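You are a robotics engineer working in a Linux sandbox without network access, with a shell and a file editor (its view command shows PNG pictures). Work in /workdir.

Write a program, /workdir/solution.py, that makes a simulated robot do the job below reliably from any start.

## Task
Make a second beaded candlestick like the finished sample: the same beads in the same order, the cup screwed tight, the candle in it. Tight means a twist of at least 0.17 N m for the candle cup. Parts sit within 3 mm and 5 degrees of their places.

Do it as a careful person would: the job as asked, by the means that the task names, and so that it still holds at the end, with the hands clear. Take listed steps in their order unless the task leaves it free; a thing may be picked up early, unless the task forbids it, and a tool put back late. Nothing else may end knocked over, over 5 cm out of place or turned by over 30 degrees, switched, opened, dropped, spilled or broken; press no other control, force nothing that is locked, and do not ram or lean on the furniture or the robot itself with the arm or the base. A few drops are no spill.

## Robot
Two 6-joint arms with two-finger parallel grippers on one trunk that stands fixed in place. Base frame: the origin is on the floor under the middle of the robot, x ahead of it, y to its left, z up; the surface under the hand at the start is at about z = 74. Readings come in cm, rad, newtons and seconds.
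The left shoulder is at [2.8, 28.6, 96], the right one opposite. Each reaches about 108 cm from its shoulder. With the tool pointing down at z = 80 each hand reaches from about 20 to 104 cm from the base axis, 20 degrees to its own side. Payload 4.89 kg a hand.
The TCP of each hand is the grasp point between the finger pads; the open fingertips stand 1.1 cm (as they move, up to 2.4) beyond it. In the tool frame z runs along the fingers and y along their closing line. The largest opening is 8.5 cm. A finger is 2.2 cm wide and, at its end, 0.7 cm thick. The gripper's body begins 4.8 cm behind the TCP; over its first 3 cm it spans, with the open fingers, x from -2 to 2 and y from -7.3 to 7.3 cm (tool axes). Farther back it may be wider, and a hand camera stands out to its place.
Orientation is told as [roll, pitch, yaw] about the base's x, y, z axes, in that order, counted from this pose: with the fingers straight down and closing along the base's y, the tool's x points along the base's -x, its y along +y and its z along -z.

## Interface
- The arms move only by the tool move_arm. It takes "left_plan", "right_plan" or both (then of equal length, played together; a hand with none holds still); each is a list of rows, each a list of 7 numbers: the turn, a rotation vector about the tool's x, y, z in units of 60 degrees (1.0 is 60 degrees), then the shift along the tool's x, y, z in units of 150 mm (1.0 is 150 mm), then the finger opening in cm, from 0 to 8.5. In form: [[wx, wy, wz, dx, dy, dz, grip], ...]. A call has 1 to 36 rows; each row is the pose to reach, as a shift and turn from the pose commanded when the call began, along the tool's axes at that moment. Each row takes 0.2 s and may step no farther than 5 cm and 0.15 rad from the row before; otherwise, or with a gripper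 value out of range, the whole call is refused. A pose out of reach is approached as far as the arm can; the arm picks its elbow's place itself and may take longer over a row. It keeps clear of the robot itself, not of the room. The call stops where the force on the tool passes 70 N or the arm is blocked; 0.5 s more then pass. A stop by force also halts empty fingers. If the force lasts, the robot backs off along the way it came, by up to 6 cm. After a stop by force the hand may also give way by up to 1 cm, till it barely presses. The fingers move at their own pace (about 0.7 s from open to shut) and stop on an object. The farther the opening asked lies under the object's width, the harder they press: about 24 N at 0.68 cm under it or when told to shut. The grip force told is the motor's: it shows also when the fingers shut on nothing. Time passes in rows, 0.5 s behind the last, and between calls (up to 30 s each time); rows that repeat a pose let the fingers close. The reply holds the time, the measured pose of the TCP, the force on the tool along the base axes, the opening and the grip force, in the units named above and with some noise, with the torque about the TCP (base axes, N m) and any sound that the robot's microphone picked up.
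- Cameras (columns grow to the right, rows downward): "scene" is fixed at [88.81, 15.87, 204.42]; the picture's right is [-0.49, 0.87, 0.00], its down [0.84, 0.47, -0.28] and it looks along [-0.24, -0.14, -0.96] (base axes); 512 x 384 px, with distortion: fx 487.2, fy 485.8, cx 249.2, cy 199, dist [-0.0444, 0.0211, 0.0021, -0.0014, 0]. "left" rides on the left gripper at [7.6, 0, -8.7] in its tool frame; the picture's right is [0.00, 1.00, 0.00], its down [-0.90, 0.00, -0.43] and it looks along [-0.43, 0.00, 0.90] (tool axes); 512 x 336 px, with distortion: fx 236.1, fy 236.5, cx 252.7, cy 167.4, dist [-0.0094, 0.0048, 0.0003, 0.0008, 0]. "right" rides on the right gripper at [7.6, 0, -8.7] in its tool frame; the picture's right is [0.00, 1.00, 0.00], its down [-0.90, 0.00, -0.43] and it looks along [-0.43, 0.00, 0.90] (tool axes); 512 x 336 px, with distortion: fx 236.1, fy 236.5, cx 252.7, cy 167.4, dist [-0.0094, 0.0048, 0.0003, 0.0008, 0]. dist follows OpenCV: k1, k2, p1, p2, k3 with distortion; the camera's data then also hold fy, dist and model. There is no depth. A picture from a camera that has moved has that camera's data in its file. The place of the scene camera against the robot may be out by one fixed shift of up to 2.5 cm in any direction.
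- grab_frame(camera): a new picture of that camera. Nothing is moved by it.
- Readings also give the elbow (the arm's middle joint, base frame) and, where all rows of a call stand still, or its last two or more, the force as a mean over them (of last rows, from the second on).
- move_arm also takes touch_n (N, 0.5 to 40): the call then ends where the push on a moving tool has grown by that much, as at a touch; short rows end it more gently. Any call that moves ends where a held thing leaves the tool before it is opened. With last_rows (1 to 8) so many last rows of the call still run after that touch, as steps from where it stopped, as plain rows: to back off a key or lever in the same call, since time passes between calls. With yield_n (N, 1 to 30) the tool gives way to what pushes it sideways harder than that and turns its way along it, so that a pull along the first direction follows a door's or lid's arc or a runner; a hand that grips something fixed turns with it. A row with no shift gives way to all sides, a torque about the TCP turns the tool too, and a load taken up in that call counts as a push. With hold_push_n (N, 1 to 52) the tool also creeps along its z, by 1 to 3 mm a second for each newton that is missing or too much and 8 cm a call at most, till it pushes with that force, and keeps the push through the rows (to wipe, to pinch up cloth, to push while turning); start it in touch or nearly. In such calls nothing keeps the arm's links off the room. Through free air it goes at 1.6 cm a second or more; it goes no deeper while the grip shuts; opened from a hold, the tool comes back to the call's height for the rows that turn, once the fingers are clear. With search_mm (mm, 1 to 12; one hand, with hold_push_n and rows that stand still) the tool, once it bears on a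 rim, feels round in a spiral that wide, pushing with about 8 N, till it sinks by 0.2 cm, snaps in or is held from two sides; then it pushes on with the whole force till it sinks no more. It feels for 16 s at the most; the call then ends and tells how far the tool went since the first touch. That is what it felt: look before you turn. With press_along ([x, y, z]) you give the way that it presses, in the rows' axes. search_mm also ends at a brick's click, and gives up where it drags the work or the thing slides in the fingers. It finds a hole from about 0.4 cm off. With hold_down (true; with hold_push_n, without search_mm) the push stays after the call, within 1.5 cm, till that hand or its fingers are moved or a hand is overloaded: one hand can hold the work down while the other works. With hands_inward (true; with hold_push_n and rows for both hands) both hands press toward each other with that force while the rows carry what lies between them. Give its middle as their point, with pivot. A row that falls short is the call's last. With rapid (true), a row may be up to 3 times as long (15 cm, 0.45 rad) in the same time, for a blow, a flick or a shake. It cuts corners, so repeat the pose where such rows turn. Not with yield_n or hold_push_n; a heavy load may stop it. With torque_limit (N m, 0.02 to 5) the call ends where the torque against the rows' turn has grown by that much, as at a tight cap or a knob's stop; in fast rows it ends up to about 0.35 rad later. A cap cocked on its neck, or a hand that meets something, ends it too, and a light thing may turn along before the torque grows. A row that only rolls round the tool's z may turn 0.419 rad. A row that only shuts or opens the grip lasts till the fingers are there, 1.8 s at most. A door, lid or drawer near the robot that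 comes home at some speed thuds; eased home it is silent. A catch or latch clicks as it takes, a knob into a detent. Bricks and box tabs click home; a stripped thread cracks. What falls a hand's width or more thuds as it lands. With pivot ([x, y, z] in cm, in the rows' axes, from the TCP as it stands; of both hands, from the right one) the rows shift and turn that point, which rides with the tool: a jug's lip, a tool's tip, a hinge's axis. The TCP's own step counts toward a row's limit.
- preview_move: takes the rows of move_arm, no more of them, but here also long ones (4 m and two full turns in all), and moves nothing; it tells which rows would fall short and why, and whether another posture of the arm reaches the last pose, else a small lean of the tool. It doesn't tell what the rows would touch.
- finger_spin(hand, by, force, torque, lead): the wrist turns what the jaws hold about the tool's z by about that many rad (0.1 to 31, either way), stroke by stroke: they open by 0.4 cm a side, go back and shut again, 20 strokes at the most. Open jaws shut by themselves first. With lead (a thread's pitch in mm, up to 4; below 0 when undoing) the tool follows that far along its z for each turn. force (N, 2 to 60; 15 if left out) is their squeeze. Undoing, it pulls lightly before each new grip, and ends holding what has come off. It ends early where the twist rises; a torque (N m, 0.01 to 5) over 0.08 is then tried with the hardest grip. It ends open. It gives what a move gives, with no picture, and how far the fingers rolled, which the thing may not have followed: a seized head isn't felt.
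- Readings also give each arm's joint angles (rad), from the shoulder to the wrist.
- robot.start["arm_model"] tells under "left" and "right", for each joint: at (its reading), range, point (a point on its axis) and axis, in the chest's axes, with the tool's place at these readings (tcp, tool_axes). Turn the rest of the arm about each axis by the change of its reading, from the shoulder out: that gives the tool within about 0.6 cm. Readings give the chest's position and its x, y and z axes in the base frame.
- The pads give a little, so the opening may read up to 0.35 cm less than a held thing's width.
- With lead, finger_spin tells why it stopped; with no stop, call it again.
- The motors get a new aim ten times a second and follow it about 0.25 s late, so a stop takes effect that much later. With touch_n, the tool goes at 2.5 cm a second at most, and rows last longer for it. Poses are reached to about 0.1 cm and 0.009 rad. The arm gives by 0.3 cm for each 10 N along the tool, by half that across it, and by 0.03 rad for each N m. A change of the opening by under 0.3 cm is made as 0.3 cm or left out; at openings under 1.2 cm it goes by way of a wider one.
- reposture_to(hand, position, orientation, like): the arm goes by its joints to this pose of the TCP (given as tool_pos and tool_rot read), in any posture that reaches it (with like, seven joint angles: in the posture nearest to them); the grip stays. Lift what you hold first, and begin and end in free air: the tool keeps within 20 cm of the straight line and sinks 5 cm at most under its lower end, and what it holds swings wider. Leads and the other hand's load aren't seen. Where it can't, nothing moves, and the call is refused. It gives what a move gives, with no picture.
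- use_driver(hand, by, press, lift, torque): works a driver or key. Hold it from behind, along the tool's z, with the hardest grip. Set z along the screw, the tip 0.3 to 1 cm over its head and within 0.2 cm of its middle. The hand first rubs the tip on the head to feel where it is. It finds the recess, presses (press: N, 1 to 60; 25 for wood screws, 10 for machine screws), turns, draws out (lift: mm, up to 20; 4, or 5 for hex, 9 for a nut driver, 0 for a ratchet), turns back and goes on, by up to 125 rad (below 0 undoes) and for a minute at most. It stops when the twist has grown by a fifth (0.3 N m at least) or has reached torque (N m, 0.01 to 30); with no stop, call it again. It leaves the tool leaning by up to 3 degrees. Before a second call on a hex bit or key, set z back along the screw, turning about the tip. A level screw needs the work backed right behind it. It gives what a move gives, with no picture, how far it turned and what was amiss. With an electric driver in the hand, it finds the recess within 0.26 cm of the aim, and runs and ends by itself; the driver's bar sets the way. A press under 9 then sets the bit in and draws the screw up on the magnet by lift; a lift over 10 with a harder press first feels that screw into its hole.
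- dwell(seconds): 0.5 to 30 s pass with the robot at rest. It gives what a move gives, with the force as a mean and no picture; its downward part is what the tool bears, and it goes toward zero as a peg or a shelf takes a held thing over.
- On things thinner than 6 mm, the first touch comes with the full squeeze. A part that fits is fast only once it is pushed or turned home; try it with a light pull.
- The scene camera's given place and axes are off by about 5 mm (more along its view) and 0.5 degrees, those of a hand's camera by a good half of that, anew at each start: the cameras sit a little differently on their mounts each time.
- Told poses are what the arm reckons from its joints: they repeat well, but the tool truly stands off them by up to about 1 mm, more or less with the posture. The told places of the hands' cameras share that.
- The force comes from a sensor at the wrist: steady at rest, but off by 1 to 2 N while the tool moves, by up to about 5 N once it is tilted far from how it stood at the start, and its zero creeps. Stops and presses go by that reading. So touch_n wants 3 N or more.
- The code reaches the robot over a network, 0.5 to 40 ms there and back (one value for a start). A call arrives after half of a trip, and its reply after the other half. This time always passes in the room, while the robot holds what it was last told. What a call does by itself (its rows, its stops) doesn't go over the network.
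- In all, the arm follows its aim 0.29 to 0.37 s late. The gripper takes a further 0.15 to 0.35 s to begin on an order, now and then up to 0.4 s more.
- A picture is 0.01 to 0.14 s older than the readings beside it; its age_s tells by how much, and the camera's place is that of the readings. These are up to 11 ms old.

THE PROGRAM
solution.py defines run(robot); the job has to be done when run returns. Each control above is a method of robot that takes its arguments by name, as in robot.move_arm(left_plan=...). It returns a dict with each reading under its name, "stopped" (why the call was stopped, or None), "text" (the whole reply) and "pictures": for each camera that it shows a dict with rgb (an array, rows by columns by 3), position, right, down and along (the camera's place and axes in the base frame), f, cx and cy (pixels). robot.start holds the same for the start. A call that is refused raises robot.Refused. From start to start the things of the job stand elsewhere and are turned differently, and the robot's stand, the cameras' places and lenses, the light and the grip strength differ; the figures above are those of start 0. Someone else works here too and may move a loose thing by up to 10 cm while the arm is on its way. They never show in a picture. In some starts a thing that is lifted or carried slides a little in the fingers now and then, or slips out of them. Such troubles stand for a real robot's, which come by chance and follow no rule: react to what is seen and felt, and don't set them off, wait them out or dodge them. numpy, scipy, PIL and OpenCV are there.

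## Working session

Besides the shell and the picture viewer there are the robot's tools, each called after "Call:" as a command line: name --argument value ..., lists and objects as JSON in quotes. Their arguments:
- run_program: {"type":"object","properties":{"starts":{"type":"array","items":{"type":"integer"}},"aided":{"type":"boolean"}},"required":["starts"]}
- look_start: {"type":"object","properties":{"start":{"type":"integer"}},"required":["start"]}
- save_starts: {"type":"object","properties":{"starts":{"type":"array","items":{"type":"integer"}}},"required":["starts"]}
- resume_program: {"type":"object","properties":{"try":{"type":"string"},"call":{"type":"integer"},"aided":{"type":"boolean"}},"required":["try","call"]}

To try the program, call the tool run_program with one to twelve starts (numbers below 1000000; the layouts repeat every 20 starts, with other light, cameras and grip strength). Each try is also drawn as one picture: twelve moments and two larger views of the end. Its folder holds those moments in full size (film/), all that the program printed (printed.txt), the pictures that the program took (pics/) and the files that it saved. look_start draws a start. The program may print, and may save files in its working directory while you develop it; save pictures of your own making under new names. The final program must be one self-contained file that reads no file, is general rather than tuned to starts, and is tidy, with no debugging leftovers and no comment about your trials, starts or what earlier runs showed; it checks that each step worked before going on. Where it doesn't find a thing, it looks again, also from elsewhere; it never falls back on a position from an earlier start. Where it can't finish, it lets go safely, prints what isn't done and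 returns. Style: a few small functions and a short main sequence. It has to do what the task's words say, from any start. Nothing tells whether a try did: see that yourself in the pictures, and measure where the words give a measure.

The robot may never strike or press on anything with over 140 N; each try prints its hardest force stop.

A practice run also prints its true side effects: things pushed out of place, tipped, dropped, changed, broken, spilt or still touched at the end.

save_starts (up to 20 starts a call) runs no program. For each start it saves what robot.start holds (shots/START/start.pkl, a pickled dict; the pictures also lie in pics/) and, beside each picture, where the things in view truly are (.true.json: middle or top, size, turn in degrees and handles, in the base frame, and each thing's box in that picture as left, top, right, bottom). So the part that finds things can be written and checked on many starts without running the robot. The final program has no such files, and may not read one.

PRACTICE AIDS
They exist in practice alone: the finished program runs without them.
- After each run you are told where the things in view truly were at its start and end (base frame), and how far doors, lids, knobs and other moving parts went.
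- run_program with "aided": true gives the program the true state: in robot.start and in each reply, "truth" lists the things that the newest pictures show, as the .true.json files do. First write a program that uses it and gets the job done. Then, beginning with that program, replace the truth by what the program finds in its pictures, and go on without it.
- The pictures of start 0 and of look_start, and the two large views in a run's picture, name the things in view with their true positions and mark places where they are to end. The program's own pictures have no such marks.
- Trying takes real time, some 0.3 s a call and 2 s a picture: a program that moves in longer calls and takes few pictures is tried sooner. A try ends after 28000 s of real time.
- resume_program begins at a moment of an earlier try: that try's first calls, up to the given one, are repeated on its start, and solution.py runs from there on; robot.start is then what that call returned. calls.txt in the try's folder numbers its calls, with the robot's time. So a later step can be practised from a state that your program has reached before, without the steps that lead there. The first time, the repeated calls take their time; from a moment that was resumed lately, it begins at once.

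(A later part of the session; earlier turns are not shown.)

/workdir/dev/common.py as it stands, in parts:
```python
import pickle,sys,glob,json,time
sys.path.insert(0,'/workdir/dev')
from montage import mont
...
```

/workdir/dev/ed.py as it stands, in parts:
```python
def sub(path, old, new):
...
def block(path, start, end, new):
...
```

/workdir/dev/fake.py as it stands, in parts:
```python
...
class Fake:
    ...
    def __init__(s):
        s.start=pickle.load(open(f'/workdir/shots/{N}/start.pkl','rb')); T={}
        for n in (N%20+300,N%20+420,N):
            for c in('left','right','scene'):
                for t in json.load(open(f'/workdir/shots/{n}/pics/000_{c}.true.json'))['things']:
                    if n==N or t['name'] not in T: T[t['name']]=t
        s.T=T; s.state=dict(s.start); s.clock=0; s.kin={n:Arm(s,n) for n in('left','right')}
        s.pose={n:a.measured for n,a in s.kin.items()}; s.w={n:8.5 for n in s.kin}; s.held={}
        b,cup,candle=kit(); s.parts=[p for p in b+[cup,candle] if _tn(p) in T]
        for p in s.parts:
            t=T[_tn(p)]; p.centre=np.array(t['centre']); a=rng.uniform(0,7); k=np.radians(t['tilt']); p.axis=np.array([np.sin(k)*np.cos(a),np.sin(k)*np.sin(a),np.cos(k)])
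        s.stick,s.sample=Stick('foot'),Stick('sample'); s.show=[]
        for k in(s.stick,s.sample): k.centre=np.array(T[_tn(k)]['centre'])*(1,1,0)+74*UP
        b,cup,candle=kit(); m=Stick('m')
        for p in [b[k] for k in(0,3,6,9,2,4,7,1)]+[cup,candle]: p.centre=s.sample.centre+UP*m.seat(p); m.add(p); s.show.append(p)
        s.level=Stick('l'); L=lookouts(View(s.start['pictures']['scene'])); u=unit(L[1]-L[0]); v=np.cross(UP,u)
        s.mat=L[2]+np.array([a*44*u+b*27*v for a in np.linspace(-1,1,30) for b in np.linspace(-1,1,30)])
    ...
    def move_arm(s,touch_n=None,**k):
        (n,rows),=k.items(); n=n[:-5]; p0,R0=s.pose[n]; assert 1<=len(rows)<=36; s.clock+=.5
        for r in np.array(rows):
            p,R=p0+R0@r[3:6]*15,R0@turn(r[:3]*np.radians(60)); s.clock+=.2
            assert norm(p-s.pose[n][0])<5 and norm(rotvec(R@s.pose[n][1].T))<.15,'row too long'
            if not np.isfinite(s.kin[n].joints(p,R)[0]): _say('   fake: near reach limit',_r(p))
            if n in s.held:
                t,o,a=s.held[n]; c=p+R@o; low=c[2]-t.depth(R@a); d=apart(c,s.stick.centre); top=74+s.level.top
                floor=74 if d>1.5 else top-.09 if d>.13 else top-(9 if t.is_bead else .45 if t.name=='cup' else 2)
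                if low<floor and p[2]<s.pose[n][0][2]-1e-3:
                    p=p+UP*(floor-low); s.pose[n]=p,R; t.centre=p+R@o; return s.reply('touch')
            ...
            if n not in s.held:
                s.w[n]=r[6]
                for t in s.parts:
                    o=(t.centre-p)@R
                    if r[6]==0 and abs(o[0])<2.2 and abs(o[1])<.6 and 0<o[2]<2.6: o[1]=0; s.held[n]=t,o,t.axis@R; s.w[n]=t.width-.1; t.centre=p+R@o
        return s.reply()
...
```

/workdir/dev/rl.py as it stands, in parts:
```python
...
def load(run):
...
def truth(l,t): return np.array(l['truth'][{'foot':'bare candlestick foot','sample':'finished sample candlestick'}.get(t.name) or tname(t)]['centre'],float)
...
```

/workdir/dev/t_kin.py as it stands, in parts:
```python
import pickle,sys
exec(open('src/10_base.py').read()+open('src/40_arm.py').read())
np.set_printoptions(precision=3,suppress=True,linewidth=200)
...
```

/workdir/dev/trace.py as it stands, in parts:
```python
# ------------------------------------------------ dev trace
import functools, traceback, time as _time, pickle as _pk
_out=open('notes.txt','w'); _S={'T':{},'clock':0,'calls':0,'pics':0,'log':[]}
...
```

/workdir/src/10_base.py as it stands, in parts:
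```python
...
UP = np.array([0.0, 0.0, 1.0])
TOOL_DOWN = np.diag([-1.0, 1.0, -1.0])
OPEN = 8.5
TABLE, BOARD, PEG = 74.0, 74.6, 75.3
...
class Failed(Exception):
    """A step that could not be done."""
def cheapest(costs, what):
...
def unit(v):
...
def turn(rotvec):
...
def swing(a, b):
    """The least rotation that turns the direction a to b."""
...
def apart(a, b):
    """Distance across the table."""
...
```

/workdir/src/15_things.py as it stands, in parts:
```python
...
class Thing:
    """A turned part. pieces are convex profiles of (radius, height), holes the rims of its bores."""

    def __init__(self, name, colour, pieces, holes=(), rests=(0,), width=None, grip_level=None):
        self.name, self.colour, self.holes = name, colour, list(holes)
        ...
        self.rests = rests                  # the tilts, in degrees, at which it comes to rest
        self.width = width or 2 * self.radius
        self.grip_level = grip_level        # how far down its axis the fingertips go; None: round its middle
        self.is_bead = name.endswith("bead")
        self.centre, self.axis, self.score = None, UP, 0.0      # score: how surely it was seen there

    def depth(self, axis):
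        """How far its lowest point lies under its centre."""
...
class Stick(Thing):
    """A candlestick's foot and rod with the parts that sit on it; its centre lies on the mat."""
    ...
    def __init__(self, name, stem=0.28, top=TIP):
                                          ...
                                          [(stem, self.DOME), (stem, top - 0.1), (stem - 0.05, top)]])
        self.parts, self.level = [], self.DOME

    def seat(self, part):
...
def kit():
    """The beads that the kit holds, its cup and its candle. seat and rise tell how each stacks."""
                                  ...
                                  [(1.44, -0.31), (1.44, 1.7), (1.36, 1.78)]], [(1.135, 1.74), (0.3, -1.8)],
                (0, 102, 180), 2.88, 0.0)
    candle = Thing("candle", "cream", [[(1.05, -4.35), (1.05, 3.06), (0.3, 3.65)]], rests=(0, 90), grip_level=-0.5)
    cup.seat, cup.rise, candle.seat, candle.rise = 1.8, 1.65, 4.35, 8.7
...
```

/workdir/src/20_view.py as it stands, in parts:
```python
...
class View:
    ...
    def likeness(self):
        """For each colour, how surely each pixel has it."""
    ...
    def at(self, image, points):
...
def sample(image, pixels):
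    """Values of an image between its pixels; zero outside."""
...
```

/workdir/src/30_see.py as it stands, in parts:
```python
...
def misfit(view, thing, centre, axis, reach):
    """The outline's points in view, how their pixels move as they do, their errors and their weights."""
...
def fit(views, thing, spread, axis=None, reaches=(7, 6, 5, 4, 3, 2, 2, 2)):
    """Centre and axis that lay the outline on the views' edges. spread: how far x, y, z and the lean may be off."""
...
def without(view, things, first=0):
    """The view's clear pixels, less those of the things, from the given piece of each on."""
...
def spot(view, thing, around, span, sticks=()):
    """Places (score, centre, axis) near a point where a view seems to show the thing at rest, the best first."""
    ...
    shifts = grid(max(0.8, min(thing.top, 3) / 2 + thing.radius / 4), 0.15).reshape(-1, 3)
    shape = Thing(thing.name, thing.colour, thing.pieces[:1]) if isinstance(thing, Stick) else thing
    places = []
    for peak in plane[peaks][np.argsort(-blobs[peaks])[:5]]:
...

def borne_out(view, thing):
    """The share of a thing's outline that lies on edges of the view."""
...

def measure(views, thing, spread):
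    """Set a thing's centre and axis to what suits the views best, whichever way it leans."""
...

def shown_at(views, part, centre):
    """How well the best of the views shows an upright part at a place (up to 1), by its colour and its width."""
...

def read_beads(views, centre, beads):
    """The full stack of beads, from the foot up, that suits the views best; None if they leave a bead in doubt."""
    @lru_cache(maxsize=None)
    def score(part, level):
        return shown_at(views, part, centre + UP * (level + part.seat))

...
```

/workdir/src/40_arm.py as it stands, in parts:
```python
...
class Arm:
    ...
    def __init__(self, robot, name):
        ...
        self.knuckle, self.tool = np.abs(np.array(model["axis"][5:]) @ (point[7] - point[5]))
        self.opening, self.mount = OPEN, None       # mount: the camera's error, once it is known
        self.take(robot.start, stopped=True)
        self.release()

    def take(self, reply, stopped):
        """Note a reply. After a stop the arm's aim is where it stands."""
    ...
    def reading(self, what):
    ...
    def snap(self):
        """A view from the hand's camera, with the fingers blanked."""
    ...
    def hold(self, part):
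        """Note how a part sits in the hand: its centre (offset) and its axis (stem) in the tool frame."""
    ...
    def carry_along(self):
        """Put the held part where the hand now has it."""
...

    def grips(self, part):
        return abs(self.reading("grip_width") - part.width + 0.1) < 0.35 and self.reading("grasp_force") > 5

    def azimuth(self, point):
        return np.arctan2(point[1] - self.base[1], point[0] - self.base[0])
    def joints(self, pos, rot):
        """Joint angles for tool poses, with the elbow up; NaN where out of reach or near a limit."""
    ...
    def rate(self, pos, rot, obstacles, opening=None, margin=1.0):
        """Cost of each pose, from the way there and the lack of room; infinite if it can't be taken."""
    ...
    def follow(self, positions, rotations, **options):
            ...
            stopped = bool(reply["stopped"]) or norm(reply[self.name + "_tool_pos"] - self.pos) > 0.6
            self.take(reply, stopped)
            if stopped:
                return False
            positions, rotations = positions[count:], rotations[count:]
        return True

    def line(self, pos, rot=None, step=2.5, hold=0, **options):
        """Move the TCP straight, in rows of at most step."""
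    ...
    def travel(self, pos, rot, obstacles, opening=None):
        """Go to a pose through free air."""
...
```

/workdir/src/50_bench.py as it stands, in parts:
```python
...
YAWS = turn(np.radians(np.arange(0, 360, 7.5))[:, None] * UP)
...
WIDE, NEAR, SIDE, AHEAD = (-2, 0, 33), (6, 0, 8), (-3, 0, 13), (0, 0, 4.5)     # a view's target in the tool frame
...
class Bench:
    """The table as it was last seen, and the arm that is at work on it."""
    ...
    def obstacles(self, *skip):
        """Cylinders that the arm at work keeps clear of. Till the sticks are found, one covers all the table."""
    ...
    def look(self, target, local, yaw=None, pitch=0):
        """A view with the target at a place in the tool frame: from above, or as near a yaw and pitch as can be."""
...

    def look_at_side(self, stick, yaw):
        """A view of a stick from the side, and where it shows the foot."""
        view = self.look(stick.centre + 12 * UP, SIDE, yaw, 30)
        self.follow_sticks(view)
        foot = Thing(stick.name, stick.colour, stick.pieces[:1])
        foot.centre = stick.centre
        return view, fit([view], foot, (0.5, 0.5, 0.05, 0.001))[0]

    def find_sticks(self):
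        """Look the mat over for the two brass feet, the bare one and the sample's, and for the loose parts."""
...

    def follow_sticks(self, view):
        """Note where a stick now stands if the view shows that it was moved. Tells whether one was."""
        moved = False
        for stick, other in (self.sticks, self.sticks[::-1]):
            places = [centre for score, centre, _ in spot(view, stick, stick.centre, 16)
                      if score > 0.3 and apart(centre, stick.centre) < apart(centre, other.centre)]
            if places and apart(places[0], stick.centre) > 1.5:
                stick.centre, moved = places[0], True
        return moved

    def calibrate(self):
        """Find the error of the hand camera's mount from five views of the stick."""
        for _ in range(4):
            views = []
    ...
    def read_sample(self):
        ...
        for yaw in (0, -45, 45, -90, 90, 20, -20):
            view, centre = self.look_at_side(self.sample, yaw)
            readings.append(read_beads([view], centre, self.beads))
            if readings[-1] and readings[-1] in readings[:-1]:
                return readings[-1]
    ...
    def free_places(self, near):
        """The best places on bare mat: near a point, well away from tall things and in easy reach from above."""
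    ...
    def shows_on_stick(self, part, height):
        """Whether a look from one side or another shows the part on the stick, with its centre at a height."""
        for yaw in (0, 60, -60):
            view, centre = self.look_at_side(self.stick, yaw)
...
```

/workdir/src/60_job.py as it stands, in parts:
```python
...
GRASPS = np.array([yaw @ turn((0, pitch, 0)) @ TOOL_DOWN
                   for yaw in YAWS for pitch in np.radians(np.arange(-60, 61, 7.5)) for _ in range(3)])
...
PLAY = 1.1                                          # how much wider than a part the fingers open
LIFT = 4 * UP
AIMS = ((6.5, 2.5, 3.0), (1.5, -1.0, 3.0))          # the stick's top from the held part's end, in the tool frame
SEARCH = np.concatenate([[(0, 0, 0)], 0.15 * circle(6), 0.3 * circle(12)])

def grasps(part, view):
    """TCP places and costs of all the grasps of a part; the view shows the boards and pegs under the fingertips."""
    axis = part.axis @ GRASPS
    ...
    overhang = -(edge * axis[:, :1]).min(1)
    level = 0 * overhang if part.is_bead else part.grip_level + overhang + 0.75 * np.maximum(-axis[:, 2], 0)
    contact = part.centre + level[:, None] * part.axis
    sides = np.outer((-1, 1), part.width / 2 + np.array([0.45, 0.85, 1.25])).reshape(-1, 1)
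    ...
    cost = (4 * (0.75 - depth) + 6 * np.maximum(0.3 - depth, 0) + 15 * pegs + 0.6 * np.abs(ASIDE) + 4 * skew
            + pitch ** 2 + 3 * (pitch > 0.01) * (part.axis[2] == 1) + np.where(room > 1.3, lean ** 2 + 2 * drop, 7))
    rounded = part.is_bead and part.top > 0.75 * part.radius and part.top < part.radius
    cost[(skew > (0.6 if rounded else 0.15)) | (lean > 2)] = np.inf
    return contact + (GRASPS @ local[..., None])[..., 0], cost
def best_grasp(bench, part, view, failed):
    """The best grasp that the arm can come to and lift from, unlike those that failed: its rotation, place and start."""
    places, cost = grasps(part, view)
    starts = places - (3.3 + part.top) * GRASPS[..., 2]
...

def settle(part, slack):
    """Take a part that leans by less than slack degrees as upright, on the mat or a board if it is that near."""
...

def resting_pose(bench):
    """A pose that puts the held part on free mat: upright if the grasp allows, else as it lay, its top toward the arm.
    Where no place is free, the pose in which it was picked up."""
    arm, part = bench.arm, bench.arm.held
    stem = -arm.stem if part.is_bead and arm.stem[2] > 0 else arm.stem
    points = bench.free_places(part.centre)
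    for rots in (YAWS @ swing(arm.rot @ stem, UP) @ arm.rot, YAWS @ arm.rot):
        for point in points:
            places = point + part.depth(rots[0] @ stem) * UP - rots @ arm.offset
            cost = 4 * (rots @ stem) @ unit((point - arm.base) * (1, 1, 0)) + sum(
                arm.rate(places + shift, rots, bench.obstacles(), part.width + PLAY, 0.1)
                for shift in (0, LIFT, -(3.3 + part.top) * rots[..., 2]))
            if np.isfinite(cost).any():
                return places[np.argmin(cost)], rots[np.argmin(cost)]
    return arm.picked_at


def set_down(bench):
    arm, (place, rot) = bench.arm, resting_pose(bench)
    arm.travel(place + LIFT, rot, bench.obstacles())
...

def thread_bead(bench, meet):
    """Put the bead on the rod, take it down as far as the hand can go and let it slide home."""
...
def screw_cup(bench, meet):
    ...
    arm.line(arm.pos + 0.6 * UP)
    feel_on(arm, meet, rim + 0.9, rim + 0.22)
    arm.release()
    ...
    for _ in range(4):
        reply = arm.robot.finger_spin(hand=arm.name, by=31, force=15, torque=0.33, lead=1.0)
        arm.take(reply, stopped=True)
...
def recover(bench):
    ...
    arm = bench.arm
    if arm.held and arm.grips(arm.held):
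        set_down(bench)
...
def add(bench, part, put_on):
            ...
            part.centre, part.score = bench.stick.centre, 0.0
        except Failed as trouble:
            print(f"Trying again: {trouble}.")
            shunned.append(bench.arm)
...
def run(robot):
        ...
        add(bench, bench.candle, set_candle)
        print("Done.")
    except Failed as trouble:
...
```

```bash
cd /workdir && cp -r src /tmp/src_013 && cat > /tmp/e1.py <<'E'
import sys; sys.path.insert(0,'/workdir/dev')
from ed import *
# things: holds
sub('15_things.py','''holes=(), rests=(0,), width=None, grip_level=None):''','''holes=(), rests=(0,), neck=None):''')
sub('15_things.py','''        self.width = width or 2 * self.radius
        self.grip_level = grip_level        # how far down its axis the fingertips go; None: round its middle
''','''        self.waist = profile[profile[:, 0] == self.radius, 1].mean()
        # Where to grip it, the better first: the width there and the level the fingertips go down to (None: the waist).
        self.holds = [neck] * bool(neck) + [(2 * self.radius, None)]
        self.width = self.holds[0][0]
''')
sub('15_things.py','(0, 102, 180), 2.88, 0.0)','(0, 102, 180), (2.88, 0.0))')
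sub('15_things.py','rests=(0, 90), grip_level=-0.5)','(), (0, 90), (2.1, -0.5))')
sub('15_things.py','''        self.parts, self.level = [], self.DOME
''','''        self.parts, self.level, self.foot = [], self.DOME, Thing(name, "yellow", self.pieces[:1])
''')
# see
sub('30_see.py','''    shape = Thing(thing.name, thing.colour, thing.pieces[:1]) if isinstance(thing, Stick) else thing
''','''    shape = thing.foot if isinstance(thing, Stick) else thing
''')
block('30_see.py','def borne_out','def measure','''def borne_out(view, thing, pose=None):
    """The share of a thing's outline that lies on edges of the view."""
    weights = misfit(view, thing, *(pose or (thing.centre, thing.axis)), 3)[3]
    return weights.sum() / max(len(weights), 15)


''')
# arm
sub('40_arm.py','''        self.opening, self.mount = OPEN, None       # mount: the camera's error, once it is known
''','''        self.opening, self.mount = OPEN, None       # mount: the camera's error, once it is known
        self.bias = np.zeros(3)                     # how far off its aim the last part went on, in the tool frame
''')
block('40_arm.py','    def grips','    def azimuth','''    def is_empty(self):
        return self.reading("grip_width") < 0.6

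    def grips(self, part):
        return abs(self.reading("grip_width") - part.width + 0.1) < 0.35 and self.reading("grasp_force") > 5

''')
sub('40_arm.py','''            self.take(reply, stopped)
            if stopped:
''','''            self.take(reply, stopped)
            if self.held and self.is_empty():
                raise Failed(f"the {self.held.name} slipped out of the fingers")
            if stopped:
''')
# bench
block('50_bench.py','    def look_at_side','    def find_sticks','''    def look_at_side(self, stick, yaw):
        view = self.look(stick.centre + 12 * UP, SIDE, yaw, 30)
        self.follow_sticks(view)
        return view

''')
block('50_bench.py','    def follow_sticks','    def calibrate','''    def follow_sticks(self, view):
        """Give each stick the place that the view bears out better than the known one. Tells whether one was moved."""
        moved = False
        for stick, other in (self.sticks, self.sticks[::-1]):
            for score, stick.foot.centre, _ in spot(view, stick, stick.centre, 16):
                if score > 0.3 and apart(stick.foot.centre, stick.centre) < apart(stick.foot.centre, other.centre):
                    centre = fit([view], stick.foot, (0.5, 0.5, 0.01, 0.001))[0]
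                    if borne_out(view, stick.foot, (centre, UP)) > borne_out(view, stick.foot, (stick.centre, UP)) + 0.15:
                        stick.centre, moved = centre, moved or apart(centre, stick.centre) > 1.5
                    break
        return moved

''')
sub('50_bench.py','''            view, centre = self.look_at_side(self.sample, yaw)
            readings.append(read_beads([view], centre, self.beads))
''','''            readings.append(read_beads(self.look_at_side(self.sample, yaw), self.sample.centre, self.beads))
''')
block('50_bench.py','''        for yaw in (0, 60, -60):''',None,'''        return any(shown_at(self.look_at_side(self.stick, yaw), part, self.stick.centre + height * UP) > 0.3
                   for yaw in (0, 60, -60))
''')
block('30_see.py','def shown_at','def read_beads','''def shown_at(view, part, centre):
    """How well a view shows an upright part at a place (up to 1), by its colour and its width."""
    toward = unit((view.eye - centre) * (1, 1, 0))
    side, like = np.cross(UP, toward), view.likeness[part.colour] * view.clear
    face = [centre + 0.45 * part.width * (np.cos(a) * toward + np.sin(a) * side) + UP * up * part.top
            for a in np.linspace(-1, 1, 7) for up in (0, 0.25, 0.5)]
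    flanks = [centre + side * s * (part.width / 2 + 0.35) for s in (-1, 1)]
    return view.at(like, np.array(face)).mean() - 0.4 * view.at(like, np.array(flanks)).mean()


''')
sub('30_see.py','''def read_beads(views, centre, beads):
    """The full stack of beads, from the foot up, that suits the views best; None if they leave a bead in doubt."""''','''def read_beads(view, centre, beads):
    """The full stack of beads, from the foot up, that suits a view best; None if it leaves a bead in doubt."""''')
sub('30_see.py','return shown_at(views, part','return shown_at(view, part')
# job
sub('60_job.py','''def grasps(part, view):
    """TCP places and costs of all the grasps of a part; the view shows the boards and pegs under the fingertips."""''','''def grasps(part, tip_level, view):
    """TCP places and costs of all the grasps at one hold; the view shows the boards and pegs under the fingertips."""''')
sub('60_job.py','''    level = 0 * overhang if part.is_bead else part.grip_level + overhang + 0.75 * np.maximum(-axis[:, 2], 0)
''','''    level = 0 * overhang + part.waist if tip_level is None else tip_level + overhang + 0.75 * np.maximum(-axis[:, 2], 0)
''')
sub('60_job.py','''            + pitch ** 2 + 3 * (pitch > 0.01) * (part.axis[2] == 1) + np.where(room > 1.3, lean ** 2 + 2 * drop, 7))
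''','''            + pitch ** 2 + 3 * (pitch > 0.01) * (part.axis[2] == 1)
            + np.where(room > 1.3, lean ** 2 + 2 * drop, 7 + 3 * np.maximum(lean - 2, 0)))
''')
sub('60_job.py','| (lean > 2)] = np.inf','| (lean > 2) & (tip_level is not None)] = np.inf')
block('60_job.py','''    places, cost = grasps(part, view)''','def settle','''    for part.width, tip_level in part.holds:
        places, cost = grasps(part, tip_level, view)
        starts = places - (3.3 + part.top) * GRASPS[..., 2]
        for rot in failed:
            cost += 2 * np.maximum(0, np.abs(GRASPS[..., 1] @ rot[:, 1]) - 0.8) / 0.2
        cost[np.isnan(bench.arm.joints(places, GRASPS)[:, 0])] = np.inf
        some = np.argsort(cost)[:min(600, np.isfinite(cost).sum())]
        cost = cost[some] + sum(bench.arm.rate(poses[some], GRASPS[some], bench.obstacles(part), part.width + PLAY, 0.1)
                                for poses in (places, starts, places + LIFT)) / 2
        if np.isfinite(cost).any():
            break
    best = some[cheapest(cost, f"grasp of the {part.name}")]
    return GRASPS[best], places[best], starts[best]


''')
block('60_job.py','def resting_pose','def set_down','''def resting_pose(bench):
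    """A pose that puts the held part on free mat: upright if the grasp allows, else lying, its top toward the arm.
    Where no place is free, the pose in which it was picked up."""
    arm, part = bench.arm, bench.arm.held
    stem = -arm.stem if part.is_bead and arm.stem[2] > 0 else arm.stem
    points, upright = bench.free_places(part.centre), swing(arm.rot @ stem, UP) @ arm.rot
    for tilt in np.radians(part.rests):
        rots = YAWS @ turn(tilt * unit(np.cross(UP, upright[:, 2]))) @ upright
        for point in points:
            places = point + part.depth(rots[0] @ stem) * UP - rots @ arm.offset
            cost = 4 * (rots @ stem) @ unit((point - arm.base) * (1, 1, 0)) + sum(
                arm.rate(places + shift, rots, bench.obstacles(), part.width + PLAY, 0.1)
                for shift in (0, LIFT, -(3.3 + part.top) * rots[..., 2]))
            if np.isfinite(cost).any():
                return places[np.argmin(cost)], rots[np.argmin(cost)]
    return arm.picked_at


''')
block('60_job.py','def aim','def thread_bead','''def check_hold(arm, view):
    """Measure anew how the part sits in the fingers; one that has slid or turned there has to be gripped again."""
    part, offset = arm.held, arm.offset
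    arm.carry_along()
    part.centre, part.axis = fit([view], part, (0.04, 0.04, 0.2, 0.03))
    slid = norm((part.centre - arm.measured[0]) @ arm.measured[1] - offset) > 0.25 or borne_out(view, part) < 0.3
    if slid or part.axis[2] < np.cos(np.radians(6)):
        raise Failed(f"the {part.name} has slid in the fingers")


def aim(bench):
    """Hover over the stick, measure its top and the held part, and give the TCP's place at which the two meet."""
    arm, part, stick = bench.arm, bench.arm.held, bench.stick
    rots, end = YAWS @ TOOL_DOWN, arm.offset + part.bottom * arm.stem
    for attempt in range(4):
        top = stick.centre + stick.top * UP
        cost = sum(arm.rate(top - rots @ (end + shift), rots, bench.obstacles(stick)) for shift in (*AIMS, (0, 0, -3)))
        rot = rots[cheapest(cost + attempt * (rots[..., 0] @ arm.rot[:, 0]), "pose over the stick")]
        views = []
        for shift in AIMS:
            arm.travel(top - rot @ (end + shift), rot, bench.obstacles())
            views.append(arm.snap())
            check_hold(arm, views[-1])
            views[-1].clear = without(views[-1], [part])
            if bench.follow_sticks(views[-1]):
                break
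        else:
            centre, axis = fit(views, stick, (0.4, 0.4, 0.05, 0.005))
            if min(borne_out(view, stick, (centre, axis)) for view in views) > 0.35:
                stick.centre = (centre + stick.top * axis) * (1, 1, 0) + TABLE * UP
                arm.hold(part)
                return stick.centre + stick.top * UP + arm.rot @ (arm.bias - arm.offset - part.bottom * arm.stem)
    raise Failed("the stick could not be measured")


def feel(arm, meet, depth):
    """Let the held part down to a depth under a place, or till it touches. Gives the depth that it came to."""
    arm.line(meet * (1, 1, 0) + arm.pos * UP, hold=1)
    if arm.line(meet + 0.5 * UP, step=0.4, touch_n=4):
        arm.line(meet - depth * UP, step=0.15, hold=1, touch_n=4)
    return meet[2] - arm.measured[0][2]


def feel_on(arm, meet, depth, enough):
    """Try place after place round the aim till the held part sinks deep enough."""
    for offset in SEARCH:
        if feel(arm, meet + offset, depth) > enough:
            arm.bias = (arm.bias + 0.6 * offset @ arm.rot).clip(-0.15, 0.15)
            return
        arm.line(arm.pos + 0.6 * UP)
    arm.line(arm.pos + 2.5 * UP)
    raise Failed(f"the {arm.held.name} did not go on")


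''')
sub('60_job.py','rim + 0.9, rim + 0.22)','rim + 0.9, rim + 0.33)')
sub('60_job.py','torque=0.33','torque=0.3')
sub('60_job.py','if arm.held and arm.grips(arm.held):','if arm.held and not arm.is_empty():')
sub('60_job.py','''        except Failed as trouble:
            print(f"Trying again''','''        except (Failed, bench.arm.robot.Refused) as trouble:
            print(f"Trying again''')
block('60_job.py','''        print("Done.")''',None,'''        print("The candlestick is finished.")
    except (Failed, robot.Refused) as trouble:
        done = ", ".join(part.name for part in bench.stick.parts) or "nothing"
        print(f"The candlestick is not finished: {trouble}. Fitted so far: {done}.")
    for step in (recover, Bench.park):
        try:
            step(bench)
        except (Failed, robot.Refused) as trouble:
            print(f"The hand is not clear: {trouble}.")
''')
E
python3 /tmp/e1.py && sed -i 's/_wrap(None,.let_go./_wrap(None,"shown_at",lambda r,v,p,c:sys._getframe(2).f_code.co_name=="<genexpr>" and (p.name,round(float(r),2)))\n_wrap(None,"check_hold",lambda r,arm,v:(_r((arm.held.centre-arm.measured[0])@arm.measured[1]-arm.offset),round(float(borne_out(v,arm.held)),2)))\n&/; s/^import functools,/import sys, functools,/' dev/trace.py && sed -i "s/s.w\[n\]=t.width-.1;/s.w[n]=wide-1.2;/; s/^                s.w\[n\]=r\[6\]/                wide=s.w[n]; s.w[n]=r[6]/" dev/fake.py && dev/build.sh && (python3 dev/fake.py 0 100 & python3 dev/fake.py 2 1; wait) && tail -42 /tmp/fake/0/notes.txt | cut -c1-200
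```

```text
1215 solution.py
The candlestick is finished.
2 stack 10 clock 562 cpu 31 pics 96 calls 317
Trying again: no grasp of the cup.
Trying again: no grasp of the cup.
Trying again: no grasp of the cup.
Trying again: no grasp of the cup.
Trying again: no grasp of the cup.
Trying again: no grasp of the cup.
Trying again: no grasp of the cup.
Trying again: no grasp of the cup.
Trying again: no grasp of the cup.
Trying again: no grasp of the cup.
The candlestick is not finished: the cup is not on the stick. Fitted so far: black disc bead, teal round bead, yellow small bead, white barrel bead, pink disc bead, purple round bead, orange small bead, white disc bead.
0 stack 8 clock 492 cpu 34 pics 96 calls 293
 335.3 c224 p71 pick_up ('white disc bead [76.21, 20.7, 75.15] tilt 0.3 err [0.01, -0.0, -4.05] true tilt 0', 'offset', [0.04, -0.0, 1.87], 'stem', [-0.01, 0.0, -1.0], 3.686)
 338.6 c226 p72 check_hold ([-0.01, 0.0, 0.02], 0.94)
 340.3 c228 p73 check_hold ([-0.01, 0.0, 0.02], 0.94)
 340.3 c228 p73 aim ('white disc bead [65.25, -6.27, 96.11] tilt 0.6 err [0.02, -0.01, -0.07] true tilt 0', 'foot [63.44, -6.43, 74.0] tilt 0.0 err [0.04, -0.03] true tilt 0', 'offset', [0.03, -0.0, 1
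 346.2 c231 p73 feel ([63.46, -6.44, 95.02], 1.3, [0.0, 0.0, 0.0])
 349.1 c234 p73 let_go [63.46, -6.44, 98.02]
 351.4 c236 p74 shown_at ('white disc bead', 0.96)
 351.4 c236 p74 shows_on_stick ('white disc bead', True)
 351.4 c236 p74 add white disc bead DONE

 363.1 c241 p76 locate ('right', 'cup [65.02, -25.38, 75.9] tilt 102.4 err [0.02, 0.02, 0.1] true tilt 102', np.float64(1.53), 0.94)
 363.1 c241 p76 best_grasp FAILED no grasp of the cup
 363.1 c241 p76 pick_up FAILED no grasp of the cup
 381.2 c250 p80 locate ('right', 'cup [64.97, -25.41, 75.93] tilt 101.7 err [-0.03, -0.01, 0.13] true tilt 102', np.float64(1.42), 0.96)
 381.2 c250 p80 best_grasp FAILED no grasp of the cup
 381.2 c250 p80 pick_up FAILED no grasp of the cup
 395.8 c256 p82 locate ('left', 'cup [64.96, -25.4, 75.89] tilt 101.9 err [-0.04, -0.0, 0.09] true tilt 102', np.float64(1.56), 0.97)
 395.8 c256 p82 best_grasp FAILED no grasp of the cup
 395.8 c256 p82 pick_up FAILED no grasp of the cup
 409.8 c262 p84 locate ('right', 'cup [65.05, -25.39, 75.9] tilt 102.6 err [0.05, 0.01, 0.1] true tilt 102', np.float64(1.56), 0.97)
 409.8 c262 p84 best_grasp FAILED no grasp of the cup
 409.8 c262 p84 pick_up FAILED no grasp of the cup
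 422.3 c267 p86 locate ('left', 'cup [65.03, -25.38, 75.89] tilt 102.3 err [0.03, 0.02, 0.09] true tilt 102', np.float64(1.56), 0.93)
 422.3 c267 p86 best_grasp FAILED no grasp of the cup
 422.3 c267 p86 pick_up FAILED no grasp of the cup
 435.8 c272 p88 locate ('right', 'cup [64.98, -25.42, 75.91] tilt 101.8 err [-0.02, -0.02, 0.11] true tilt 102', np.float64(1.56), 0.96)
 435.8 c272 p88 best_grasp FAILED no grasp of the cup
 435.8 c272 p88 pick_up FAILED no grasp of the cup
 449.3 c277 p90 locate ('left', 'cup [64.96, -25.43, 75.87] tilt 102.1 err [-0.04, -0.03, 0.07] true tilt 102', np.float64(1.56), 0.94)
 449.3 c277 p90 best_grasp FAILED no grasp of the cup
 449.3 c277 p90 pick_up FAILED no grasp of the cup
 463.0 c282 p92 locate ('right', 'cup [65.01, -25.38, 75.91] tilt 102.4 err [0.01, 0.02, 0.11] true tilt 102', np.float64(1.58), 0.94)
 463.0 c282 p92 best_grasp FAILED no grasp of the cup
 463.0 c282 p92 pick_up FAILED no grasp of the cup
 475.7 c287 p94 locate ('left', 'cup [64.99, -25.36, 75.87] tilt 102.4 err [-0.01, 0.04, 0.07] true tilt 102', np.float64(1.58), 0.97)
 475.7 c287 p94 best_grasp FAILED no grasp of the cup
 475.7 c287 p94 pick_up FAILED no grasp of the cup
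 487.6 c292 p96 locate ('right', 'cup [65.01, -25.38, 75.89] tilt 101.8 err [0.01, 0.02, 0.09] true tilt 102', np.float64(1.58), 0.97)
 487.6 c292 p96 best_grasp FAILED no grasp of the cup
 487.6 c292 p96 pick_up FAILED no grasp of the cup
 487.6 c292 p96 add FAILED the cup is not on the stick
 492.1 c293 p96 END
```

```bash
cd /workdir && cat > dev/t12.py <<'E'
from rl import *
L=load('013_start500'); l=L[104]; v=view(l)
for n,t in l['truth'].items(): print(n,t['centre'],t['tilt'],t.get('yaw'))
b,cup,candle=kit(); cup.centre=truth(l,cup); s=Stick('sample'); s.centre=truth(l,s)*(1,1,0)+74*UP
_,cup.centre,cup.axis=spot(v,cup,cup.centre,4,[s])[0]; measure([v],cup,(.4,.4,.3,.1)); print(cup.centre,cup.axis,s.centre,apart(cup.centre,s.centre))
ims=[cv2.resize(view(L[k]).rgb[...,::-1].clip(0,255).astype(np.uint8),None,fx=1.5,fy=1.5) for k in (104,110,112,124)]
cv2.imwrite('/tmp/a.png',np.vstack([np.hstack(ims[:2]),np.hstack(ims[2:])]))
E
cd dev && python3 t12.py
```

```text
bare candlestick foot [63.4, -6.4, 83.3] 0 100.0
black disc bead [63.4, -6.4, 77.0] 0 28.0
teal round bead [63.5, -6.4, 78.9] 0 -44.0
small yellow bead [63.4, -6.4, 81.1] 0 -61.0
white barrel bead [63.4, -6.5, 83.4] 0 -115.0
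pink disc bead [63.4, -6.4, 85.3] 0 -174.0
purple round bead [63.4, -6.4, 87.2] 0 48.0
small orange bead [63.4, -6.4, 89.4] 180 121.0
white disc bead [63.4, -6.4, 91.0] 0 177.0
candle [53.0, -26.2, 78.9] 0 45.0
candle cup [65.0, -25.4, 75.8] 102 -117.0
finished sample candlestick [69.2, -31.8, 88.0] 0 -148.0
small green bead [48.0, -21.3, 75.5] 0 45.0
grey bead board [50.6, -18.8, 75.0] 0 -135.0
red round bead [76.3, 7.0, 75.8] 0 45.0
beige bead board [78.8, 9.5, 74.6] 0 -135.0
crank handle [109.1, 22.1, 75.9] 0 -135.0
spindle cap [112.1, 15.2, 74.7] 0 45.0
empty yellow core [116.3, 19.4, 77.1] 0 -135.0
[ 65.061 -25.203  75.807] [ 0.709 -0.674 -0.206] [ 69.2 -31.8  74. ] 7.787612453705834
```

View /tmp/a.png

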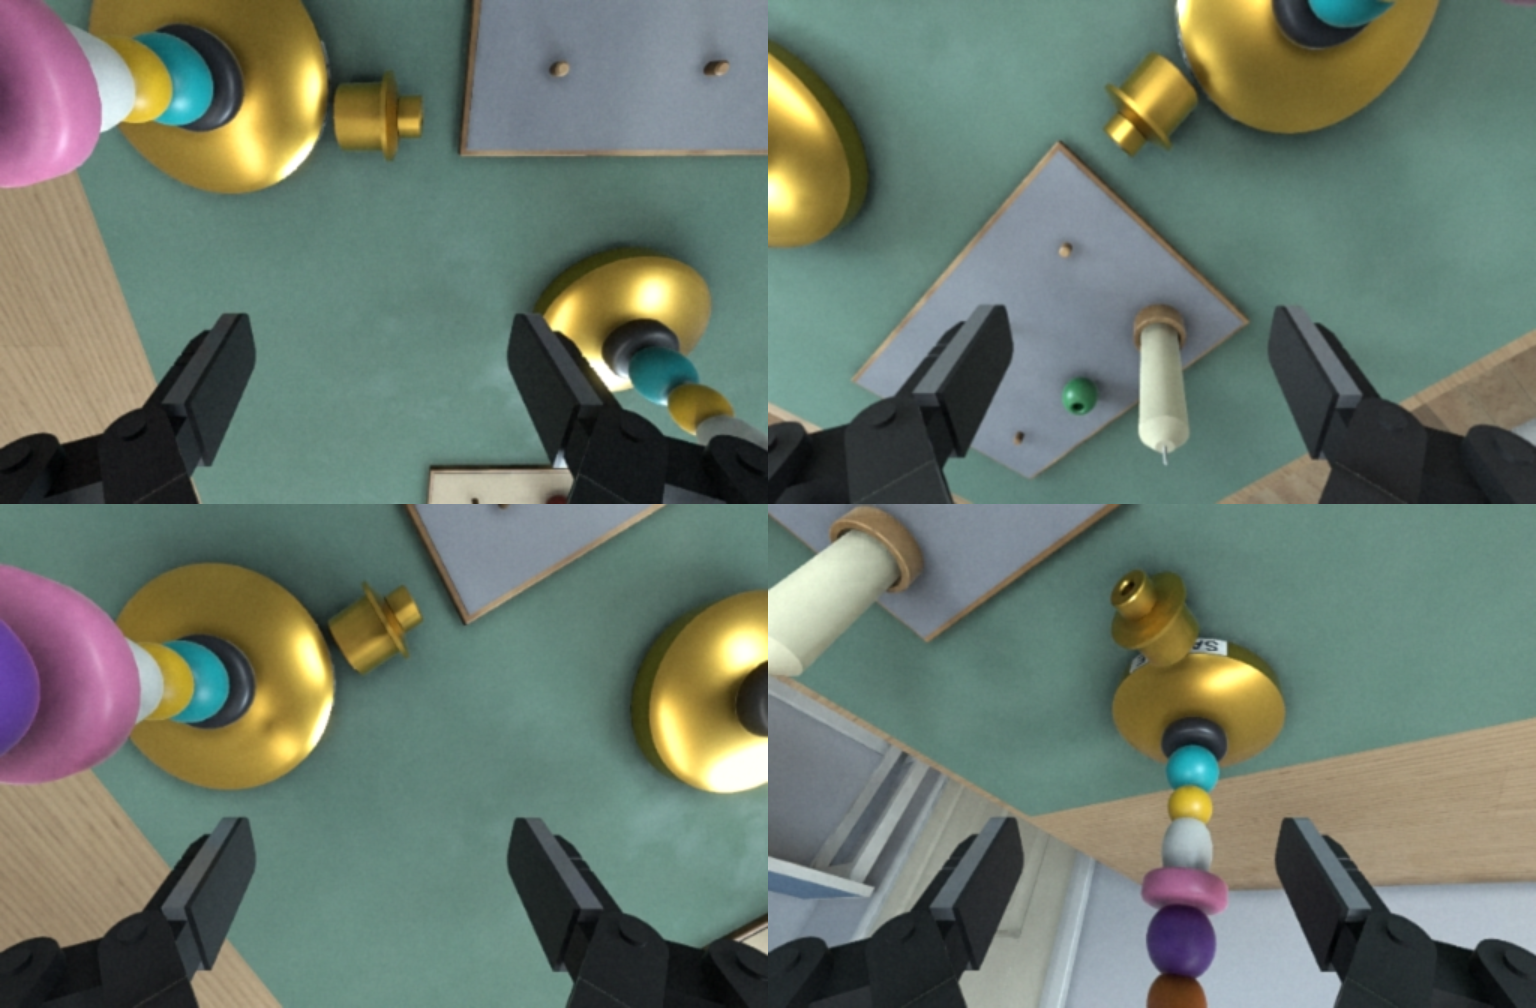

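```bash
cd /workdir && sed -i "s/a=rng.uniform(0,7); k=np.radians(t\['tilt'\]);/a=rng.uniform(0,7); k=np.radians(t['tilt'])\n            if p.name=='cup' and 'CUP' in os.environ: a,k=np.radians(eval(os.environ['CUP']))\n            if p.name=='cup' and 'CUP' in os.environ and k>3: p.centre[2]+=.1\n           /" dev/fake.py && (CUP=-43.5,102 python3 dev/fake.py 0 100 & CUP=0,180 python3 dev/fake.py 3 1; wait) && for n in 0 3; do sed -n '/white disc bead DONE/,$p' /tmp/fake/$n/notes.txt | cut -c1-200 | head -40; done
```

```text
The candlestick is finished.
0 stack 10 clock 584 cpu 33 pics 96 calls 319
The candlestick is finished.
3 stack 10 clock 553 cpu 34 pics 96 calls 314
 351.4 c236 p74 add white disc bead DONE

 362.5 c241 p76 locate ('right', 'cup [65.02, -25.38, 75.91] tilt 102.3 err [0.02, 0.02, 0.11] true tilt 102', np.float64(1.25), 0.95)
 362.5 c241 p76 best_grasp ('yaw -45 pitch -15 off', [-0.34, 0.01, 1.7])
 368.0 c243 p77 measure ('cup [65.01, -25.38, 75.81] tilt 102.7 err [0.01, 0.02, 0.01] true tilt 102', [0.9, 0.92])
 368.0 c243 p77 best_grasp ('yaw -45 pitch -15 off', [-0.34, 0.01, 1.7])
 374.2 c248 p78 pick_up ('cup [65.0, -25.38, 75.79] tilt 102.5 err [-0.01, 0.01, -4.01] true tilt 102', 'offset', [-0.32, 0.0, 1.71], 'stem', [-0.89, 0.03, 0.46], 3.7)
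 386.9 c253 p78 let_go [59.09, -45.07, 82.25]
 386.9 c253 p78 set_down [59.09, -45.07, 82.25]
 392.3 c257 p80 locate ('right', 'cup [56.96, -45.41, 75.89] tilt 102.0 err [-0.01, -0.03, 0.09] true tilt 102', np.float64(1.68), 0.95)
 392.3 c257 p80 best_grasp ('yaw 7 pitch -37 off', [-1.19, 0.02, 2.18])
 397.4 c259 p81 measure ('cup [56.95, -45.4, 75.81] tilt 101.5 err [-0.03, -0.02, 0.01] true tilt 102', [0.89, 0.82])
 397.4 c259 p81 best_grasp ('yaw 7 pitch -37 off', [-1.18, 0.02, 2.19])
 403.6 c264 p82 pick_up ('cup [56.96, -45.42, 75.78] tilt 101.2 err [-0.02, -0.01, -4.02] true tilt 102', 'offset', [-1.17, -0.0, 2.21], 'stem', [0.9, -0.01, -0.44], 2.7800000000000002)
 414.9 c269 p82 let_go [46.09, -46.71, 80.11]
 414.9 c269 p82 set_down [46.09, -46.71, 80.11]
 422.1 c273 p84 locate ('right', 'cup [48.98, -41.44, 75.92] tilt 0.1 err [0.03, -0.01, 0.12] true tilt 0', np.float64(1.85), 0.99)
 422.1 c273 p84 best_grasp ('yaw 45 pitch 0 off', [0.0, 0.0, 2.36])
 425.0 c275 p85 measure ('cup [48.97, -41.43, 75.8] tilt 0.1 err [0.02, -0.0, 0.0] true tilt 0', [0.92, 0.8])
 425.0 c275 p85 best_grasp ('yaw 45 pitch 0 off', [0.0, 0.0, 2.36])
 431.2 c280 p86 pick_up ('cup [48.95, -41.45, 75.79] tilt 0.2 err [-0.01, -0.01, -4.01] true tilt 0', 'offset', [0.02, 0.0, 2.37], 'stem', [0.0, 0.0, -1.0], 2.7800000000000002)
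 435.5 c282 p87 check_hold ([-0.01, -0.0, 0.0], 0.99)
 437.2 c284 p88 check_hold ([-0.0, -0.0, 0.0], 0.92)
 437.2 c284 p88 aim ('cup [64.15, -4.88, 97.33] tilt 0.3 err [-0.01, -0.0, -0.01] true tilt 0', 'foot [63.44, -6.38, 74.0] tilt 0.0 err [0.04, 0.02] true tilt 0', 'offset', [0.02, -0.0, 2.37], 'stem',
 441.5 c287 p88 feel ([63.17, -5.9, 96.7], 0.1, [0.0, 0.0, 0.0])
 445.7 c291 p88 feel ([63.44, -6.38, 96.7], 0.46, [0.0, 0.0, 0.0])
 545.7 c292 p88    spin [] [63.44259312845261, -6.375169056431727, 96.24008048765272]
 550.0 c296 p89 shown_at ('cup', 0.99)
 550.0 c296 p89 shows_on_stick ('cup', True)
 550.0 c296 p89 add cup DONE

 555.0 c300 p91 locate ('right', 'candle [53.04, -26.2, 78.8] tilt 0.1 err [0.04, 0.0, -0.1] true tilt 0', np.float64(1.62), 0.99)
 555.0 c300 p91 best_grasp ('yaw -0 pitch 0 off', [0.0, 0.0, 1.9])
 556.7 c302 p92 measure ('candle [53.04, -26.2, 78.82] tilt 0.0 err [0.04, 0.0, -0.08] true tilt 0', [0.99, 0.99])
 556.7 c302 p92 best_grasp ('yaw -0 pitch 0 off', [0.0, 0.0, 1.9])
 563.9 c307 p93 pick_up ('candle [52.94, -26.2, 78.92] tilt 0.6 err [-0.06, 0.0, -3.98] true tilt 0', 'offset', [0.1, 0.0, 1.93], 'stem', [0.01, -0.0, -1.0], 2.0)
 567.0 c309 p94 check_hold ([-0.0, 0.0, 0.0], 0.87)
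 568.7 c311 p95 check_hold ([-0.0, 0.0, 0.0], 0.96)
 568.7 c311 p95 aim ('candle [64.4, -4.9, 102.58] tilt 0.8 err [-0.05, -0.02, 0.02] true tilt 0', 'foot [63.43, -6.39, 74.0] tilt 0.0 err [0.03, 0.01] true tilt 0', 'offset', [0.09, 0.0, 1.94], 'stem'
 575.6 c314 p95 feel ([63.46, -6.37, 101.52], 1.98, [0.0, 0.0, 0.0])
 333.6 c232 p74 add white disc bead DONE

 338.8 c236 p76 locate ('left', 'cup [59.64, -15.03, 76.56] tilt 179.9 err [0.04, -0.03, 0.06] true tilt 180', np.float64(1.85), 0.99)
 338.8 c236 p76 best_grasp ('yaw 22 pitch 45 off', [-0.27, -0.0, 1.79])
 342.7 c238 p77 measure ('cup [59.63, -15.02, 76.59] tilt 179.9 err [0.03, -0.02, 0.09] true tilt 180', [0.95, 0.83])
 342.7 c238 p77 best_grasp ('yaw 22 pitch 45 off', [-0.27, 0.0, 1.79])
 348.9 c243 p78 pick_up ('cup [59.59, -15.03, 76.54] tilt 179.9 err [-0.02, -0.0, -3.96] true tilt 180', 'offset', [-0.28, 0.0, 1.85], 'stem', [-0.71, 0.0, 0.71], 3.7)
 360.0 c248 p78 let_go [38.23, -30.81, 81.45]
 360.0 c248 p78 set_down [38.23, -30.81, 81.45]
 365.4 c252 p80 locate ('left', 'cup [39.64, -26.97, 75.87] tilt 102.4 err [0.03, 0.02, 0.08] true tilt 102', np.float64(1.55), 0.94)
 365.4 c252 p80 best_grasp ('yaw 68 pitch 53 off', [1.01, -0.05, 2.46])
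 368.9 c254 p81 measure ('cup [39.64, -26.96, 75.85] tilt 102.3 err [0.03, 0.03, 0.05] true tilt 102', [0.92, 0.94])
 368.9 c254 p81 best_grasp ('yaw 68 pitch 53 off', [1.01, -0.06, 2.46])
 375.1 c259 p82 pick_up ('cup [39.57, -26.97, 75.83] tilt 102.2 err [0.0, 0.01, -3.96] true tilt 102', 'offset', [1.01, 0.0, 2.49], 'stem', [-0.76, 0.04, -0.65], 2.7800000000000002)
 386.6 c264 p82 let_go [33.05, -15.86, 81.47]
 386.6 c264 p82 set_down [33.05, -15.86, 81.47]
 392.4 c268 p84 locate ('left', 'cup [33.6, -21.04, 75.89] tilt 0.1 err [0.02, -0.04, 0.09] true tilt 0', np.float64(1.84), 0.99)
 392.4 c268 p84 best_grasp ('yaw -60 pitch 0 off', [0.0, 0.0, 2.36])
 394.1 c270 p85 measure ('cup [33.59, -21.04, 75.74] tilt 0.1 err [0.02, -0.03, -0.06] true tilt 0', [0.92, 0.84])
 394.1 c270 p85 best_grasp ('yaw -60 pitch 0 off', [0.0, 0.0, 2.36])
 400.3 c275 p86 pick_up ('cup [33.57, -21.0, 75.78] tilt 0.2 err [-0.0, 0.01, -4.02] true tilt 0', 'offset', [0.05, 0.0, 2.38], 'stem', [0.0, 0.0, -1.0], 2.7800000000000002)
 404.2 c277 p87 check_hold ([-0.01, 0.0, 0.01], 0.99)
 405.9 c279 p88 check_hold ([-0.01, 0.0, 0.01], 0.99)
 405.9 c279 p88 aim ('cup [68.92, -0.79, 97.32] tilt 0.2 err [0.0, -0.0, -0.03] true tilt 0', 'foot [67.25, -1.12, 74.0] tilt 0.0 err [0.05, -0.02] true tilt 0', 'offset', [0.04, 0.0, 2.39], 'stem', [
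 410.2 c282 p88 feel ([67.49, -0.62, 96.72], 0.12, [0.0, 0.0, 0.0])
 414.6 c286 p88 feel ([67.28, -1.13, 96.72], 0.48, [0.0, 0.0, 0.0])
 514.6 c287 p88    spin [] [67.27598623941388, -1.1322315152374827, 96.24008048765273]
 518.9 c291 p89 shown_at ('cup', 0.99)
 518.9 c291 p89 shows_on_stick ('cup', True)
 518.9 c291 p89 add cup DONE

 524.3 c295 p91 locate ('left', 'candle [53.64, -19.34, 78.77] tilt 0.1 err [0.04, -0.04, -0.13] true tilt 0', np.float64(1.61), 0.99)
 524.3 c295 p91 best_grasp ('yaw -45 pitch 0 off', [0.0, 0.0, 1.9])
 526.0 c297 p92 measure ('candle [53.64, -19.34, 78.78] tilt 0.1 err [0.04, -0.04, -0.12] true tilt 0', [0.99, 0.99])
 526.0 c297 p92 best_grasp ('yaw -45 pitch 0 off', [0.0, 0.0, 1.9])
 533.2 c302 p93 pick_up ('candle [53.56, -19.26, 78.91] tilt 0.7 err [-0.04, 0.04, -3.99] true tilt 0', 'offset', [0.11, 0.0, 1.94], 'stem', [0.01, 0.0, -1.0], 2.0)
 536.1 c304 p94 check_hold ([-0.0, 0.0, 0.0], 0.99)
 537.8 c306 p95 check_hold ([-0.0, 0.0, 0.0], 0.99)
 537.8 c306 p95 aim ('candle [68.87, -0.78, 102.58] tilt 0.8 err [-0.05, 0.02, 0.01] true tilt 0', 'foot [67.24, -1.12, 74.0] tilt 0.0 err [0.04, -0.02] true tilt 0', 'offset', [0.1, 0.0, 1.95], 'stem
 544.7 c309 p95 feel ([67.28, -1.13, 101.53], 1.99, [0.0, 0.0, 0.0])
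```

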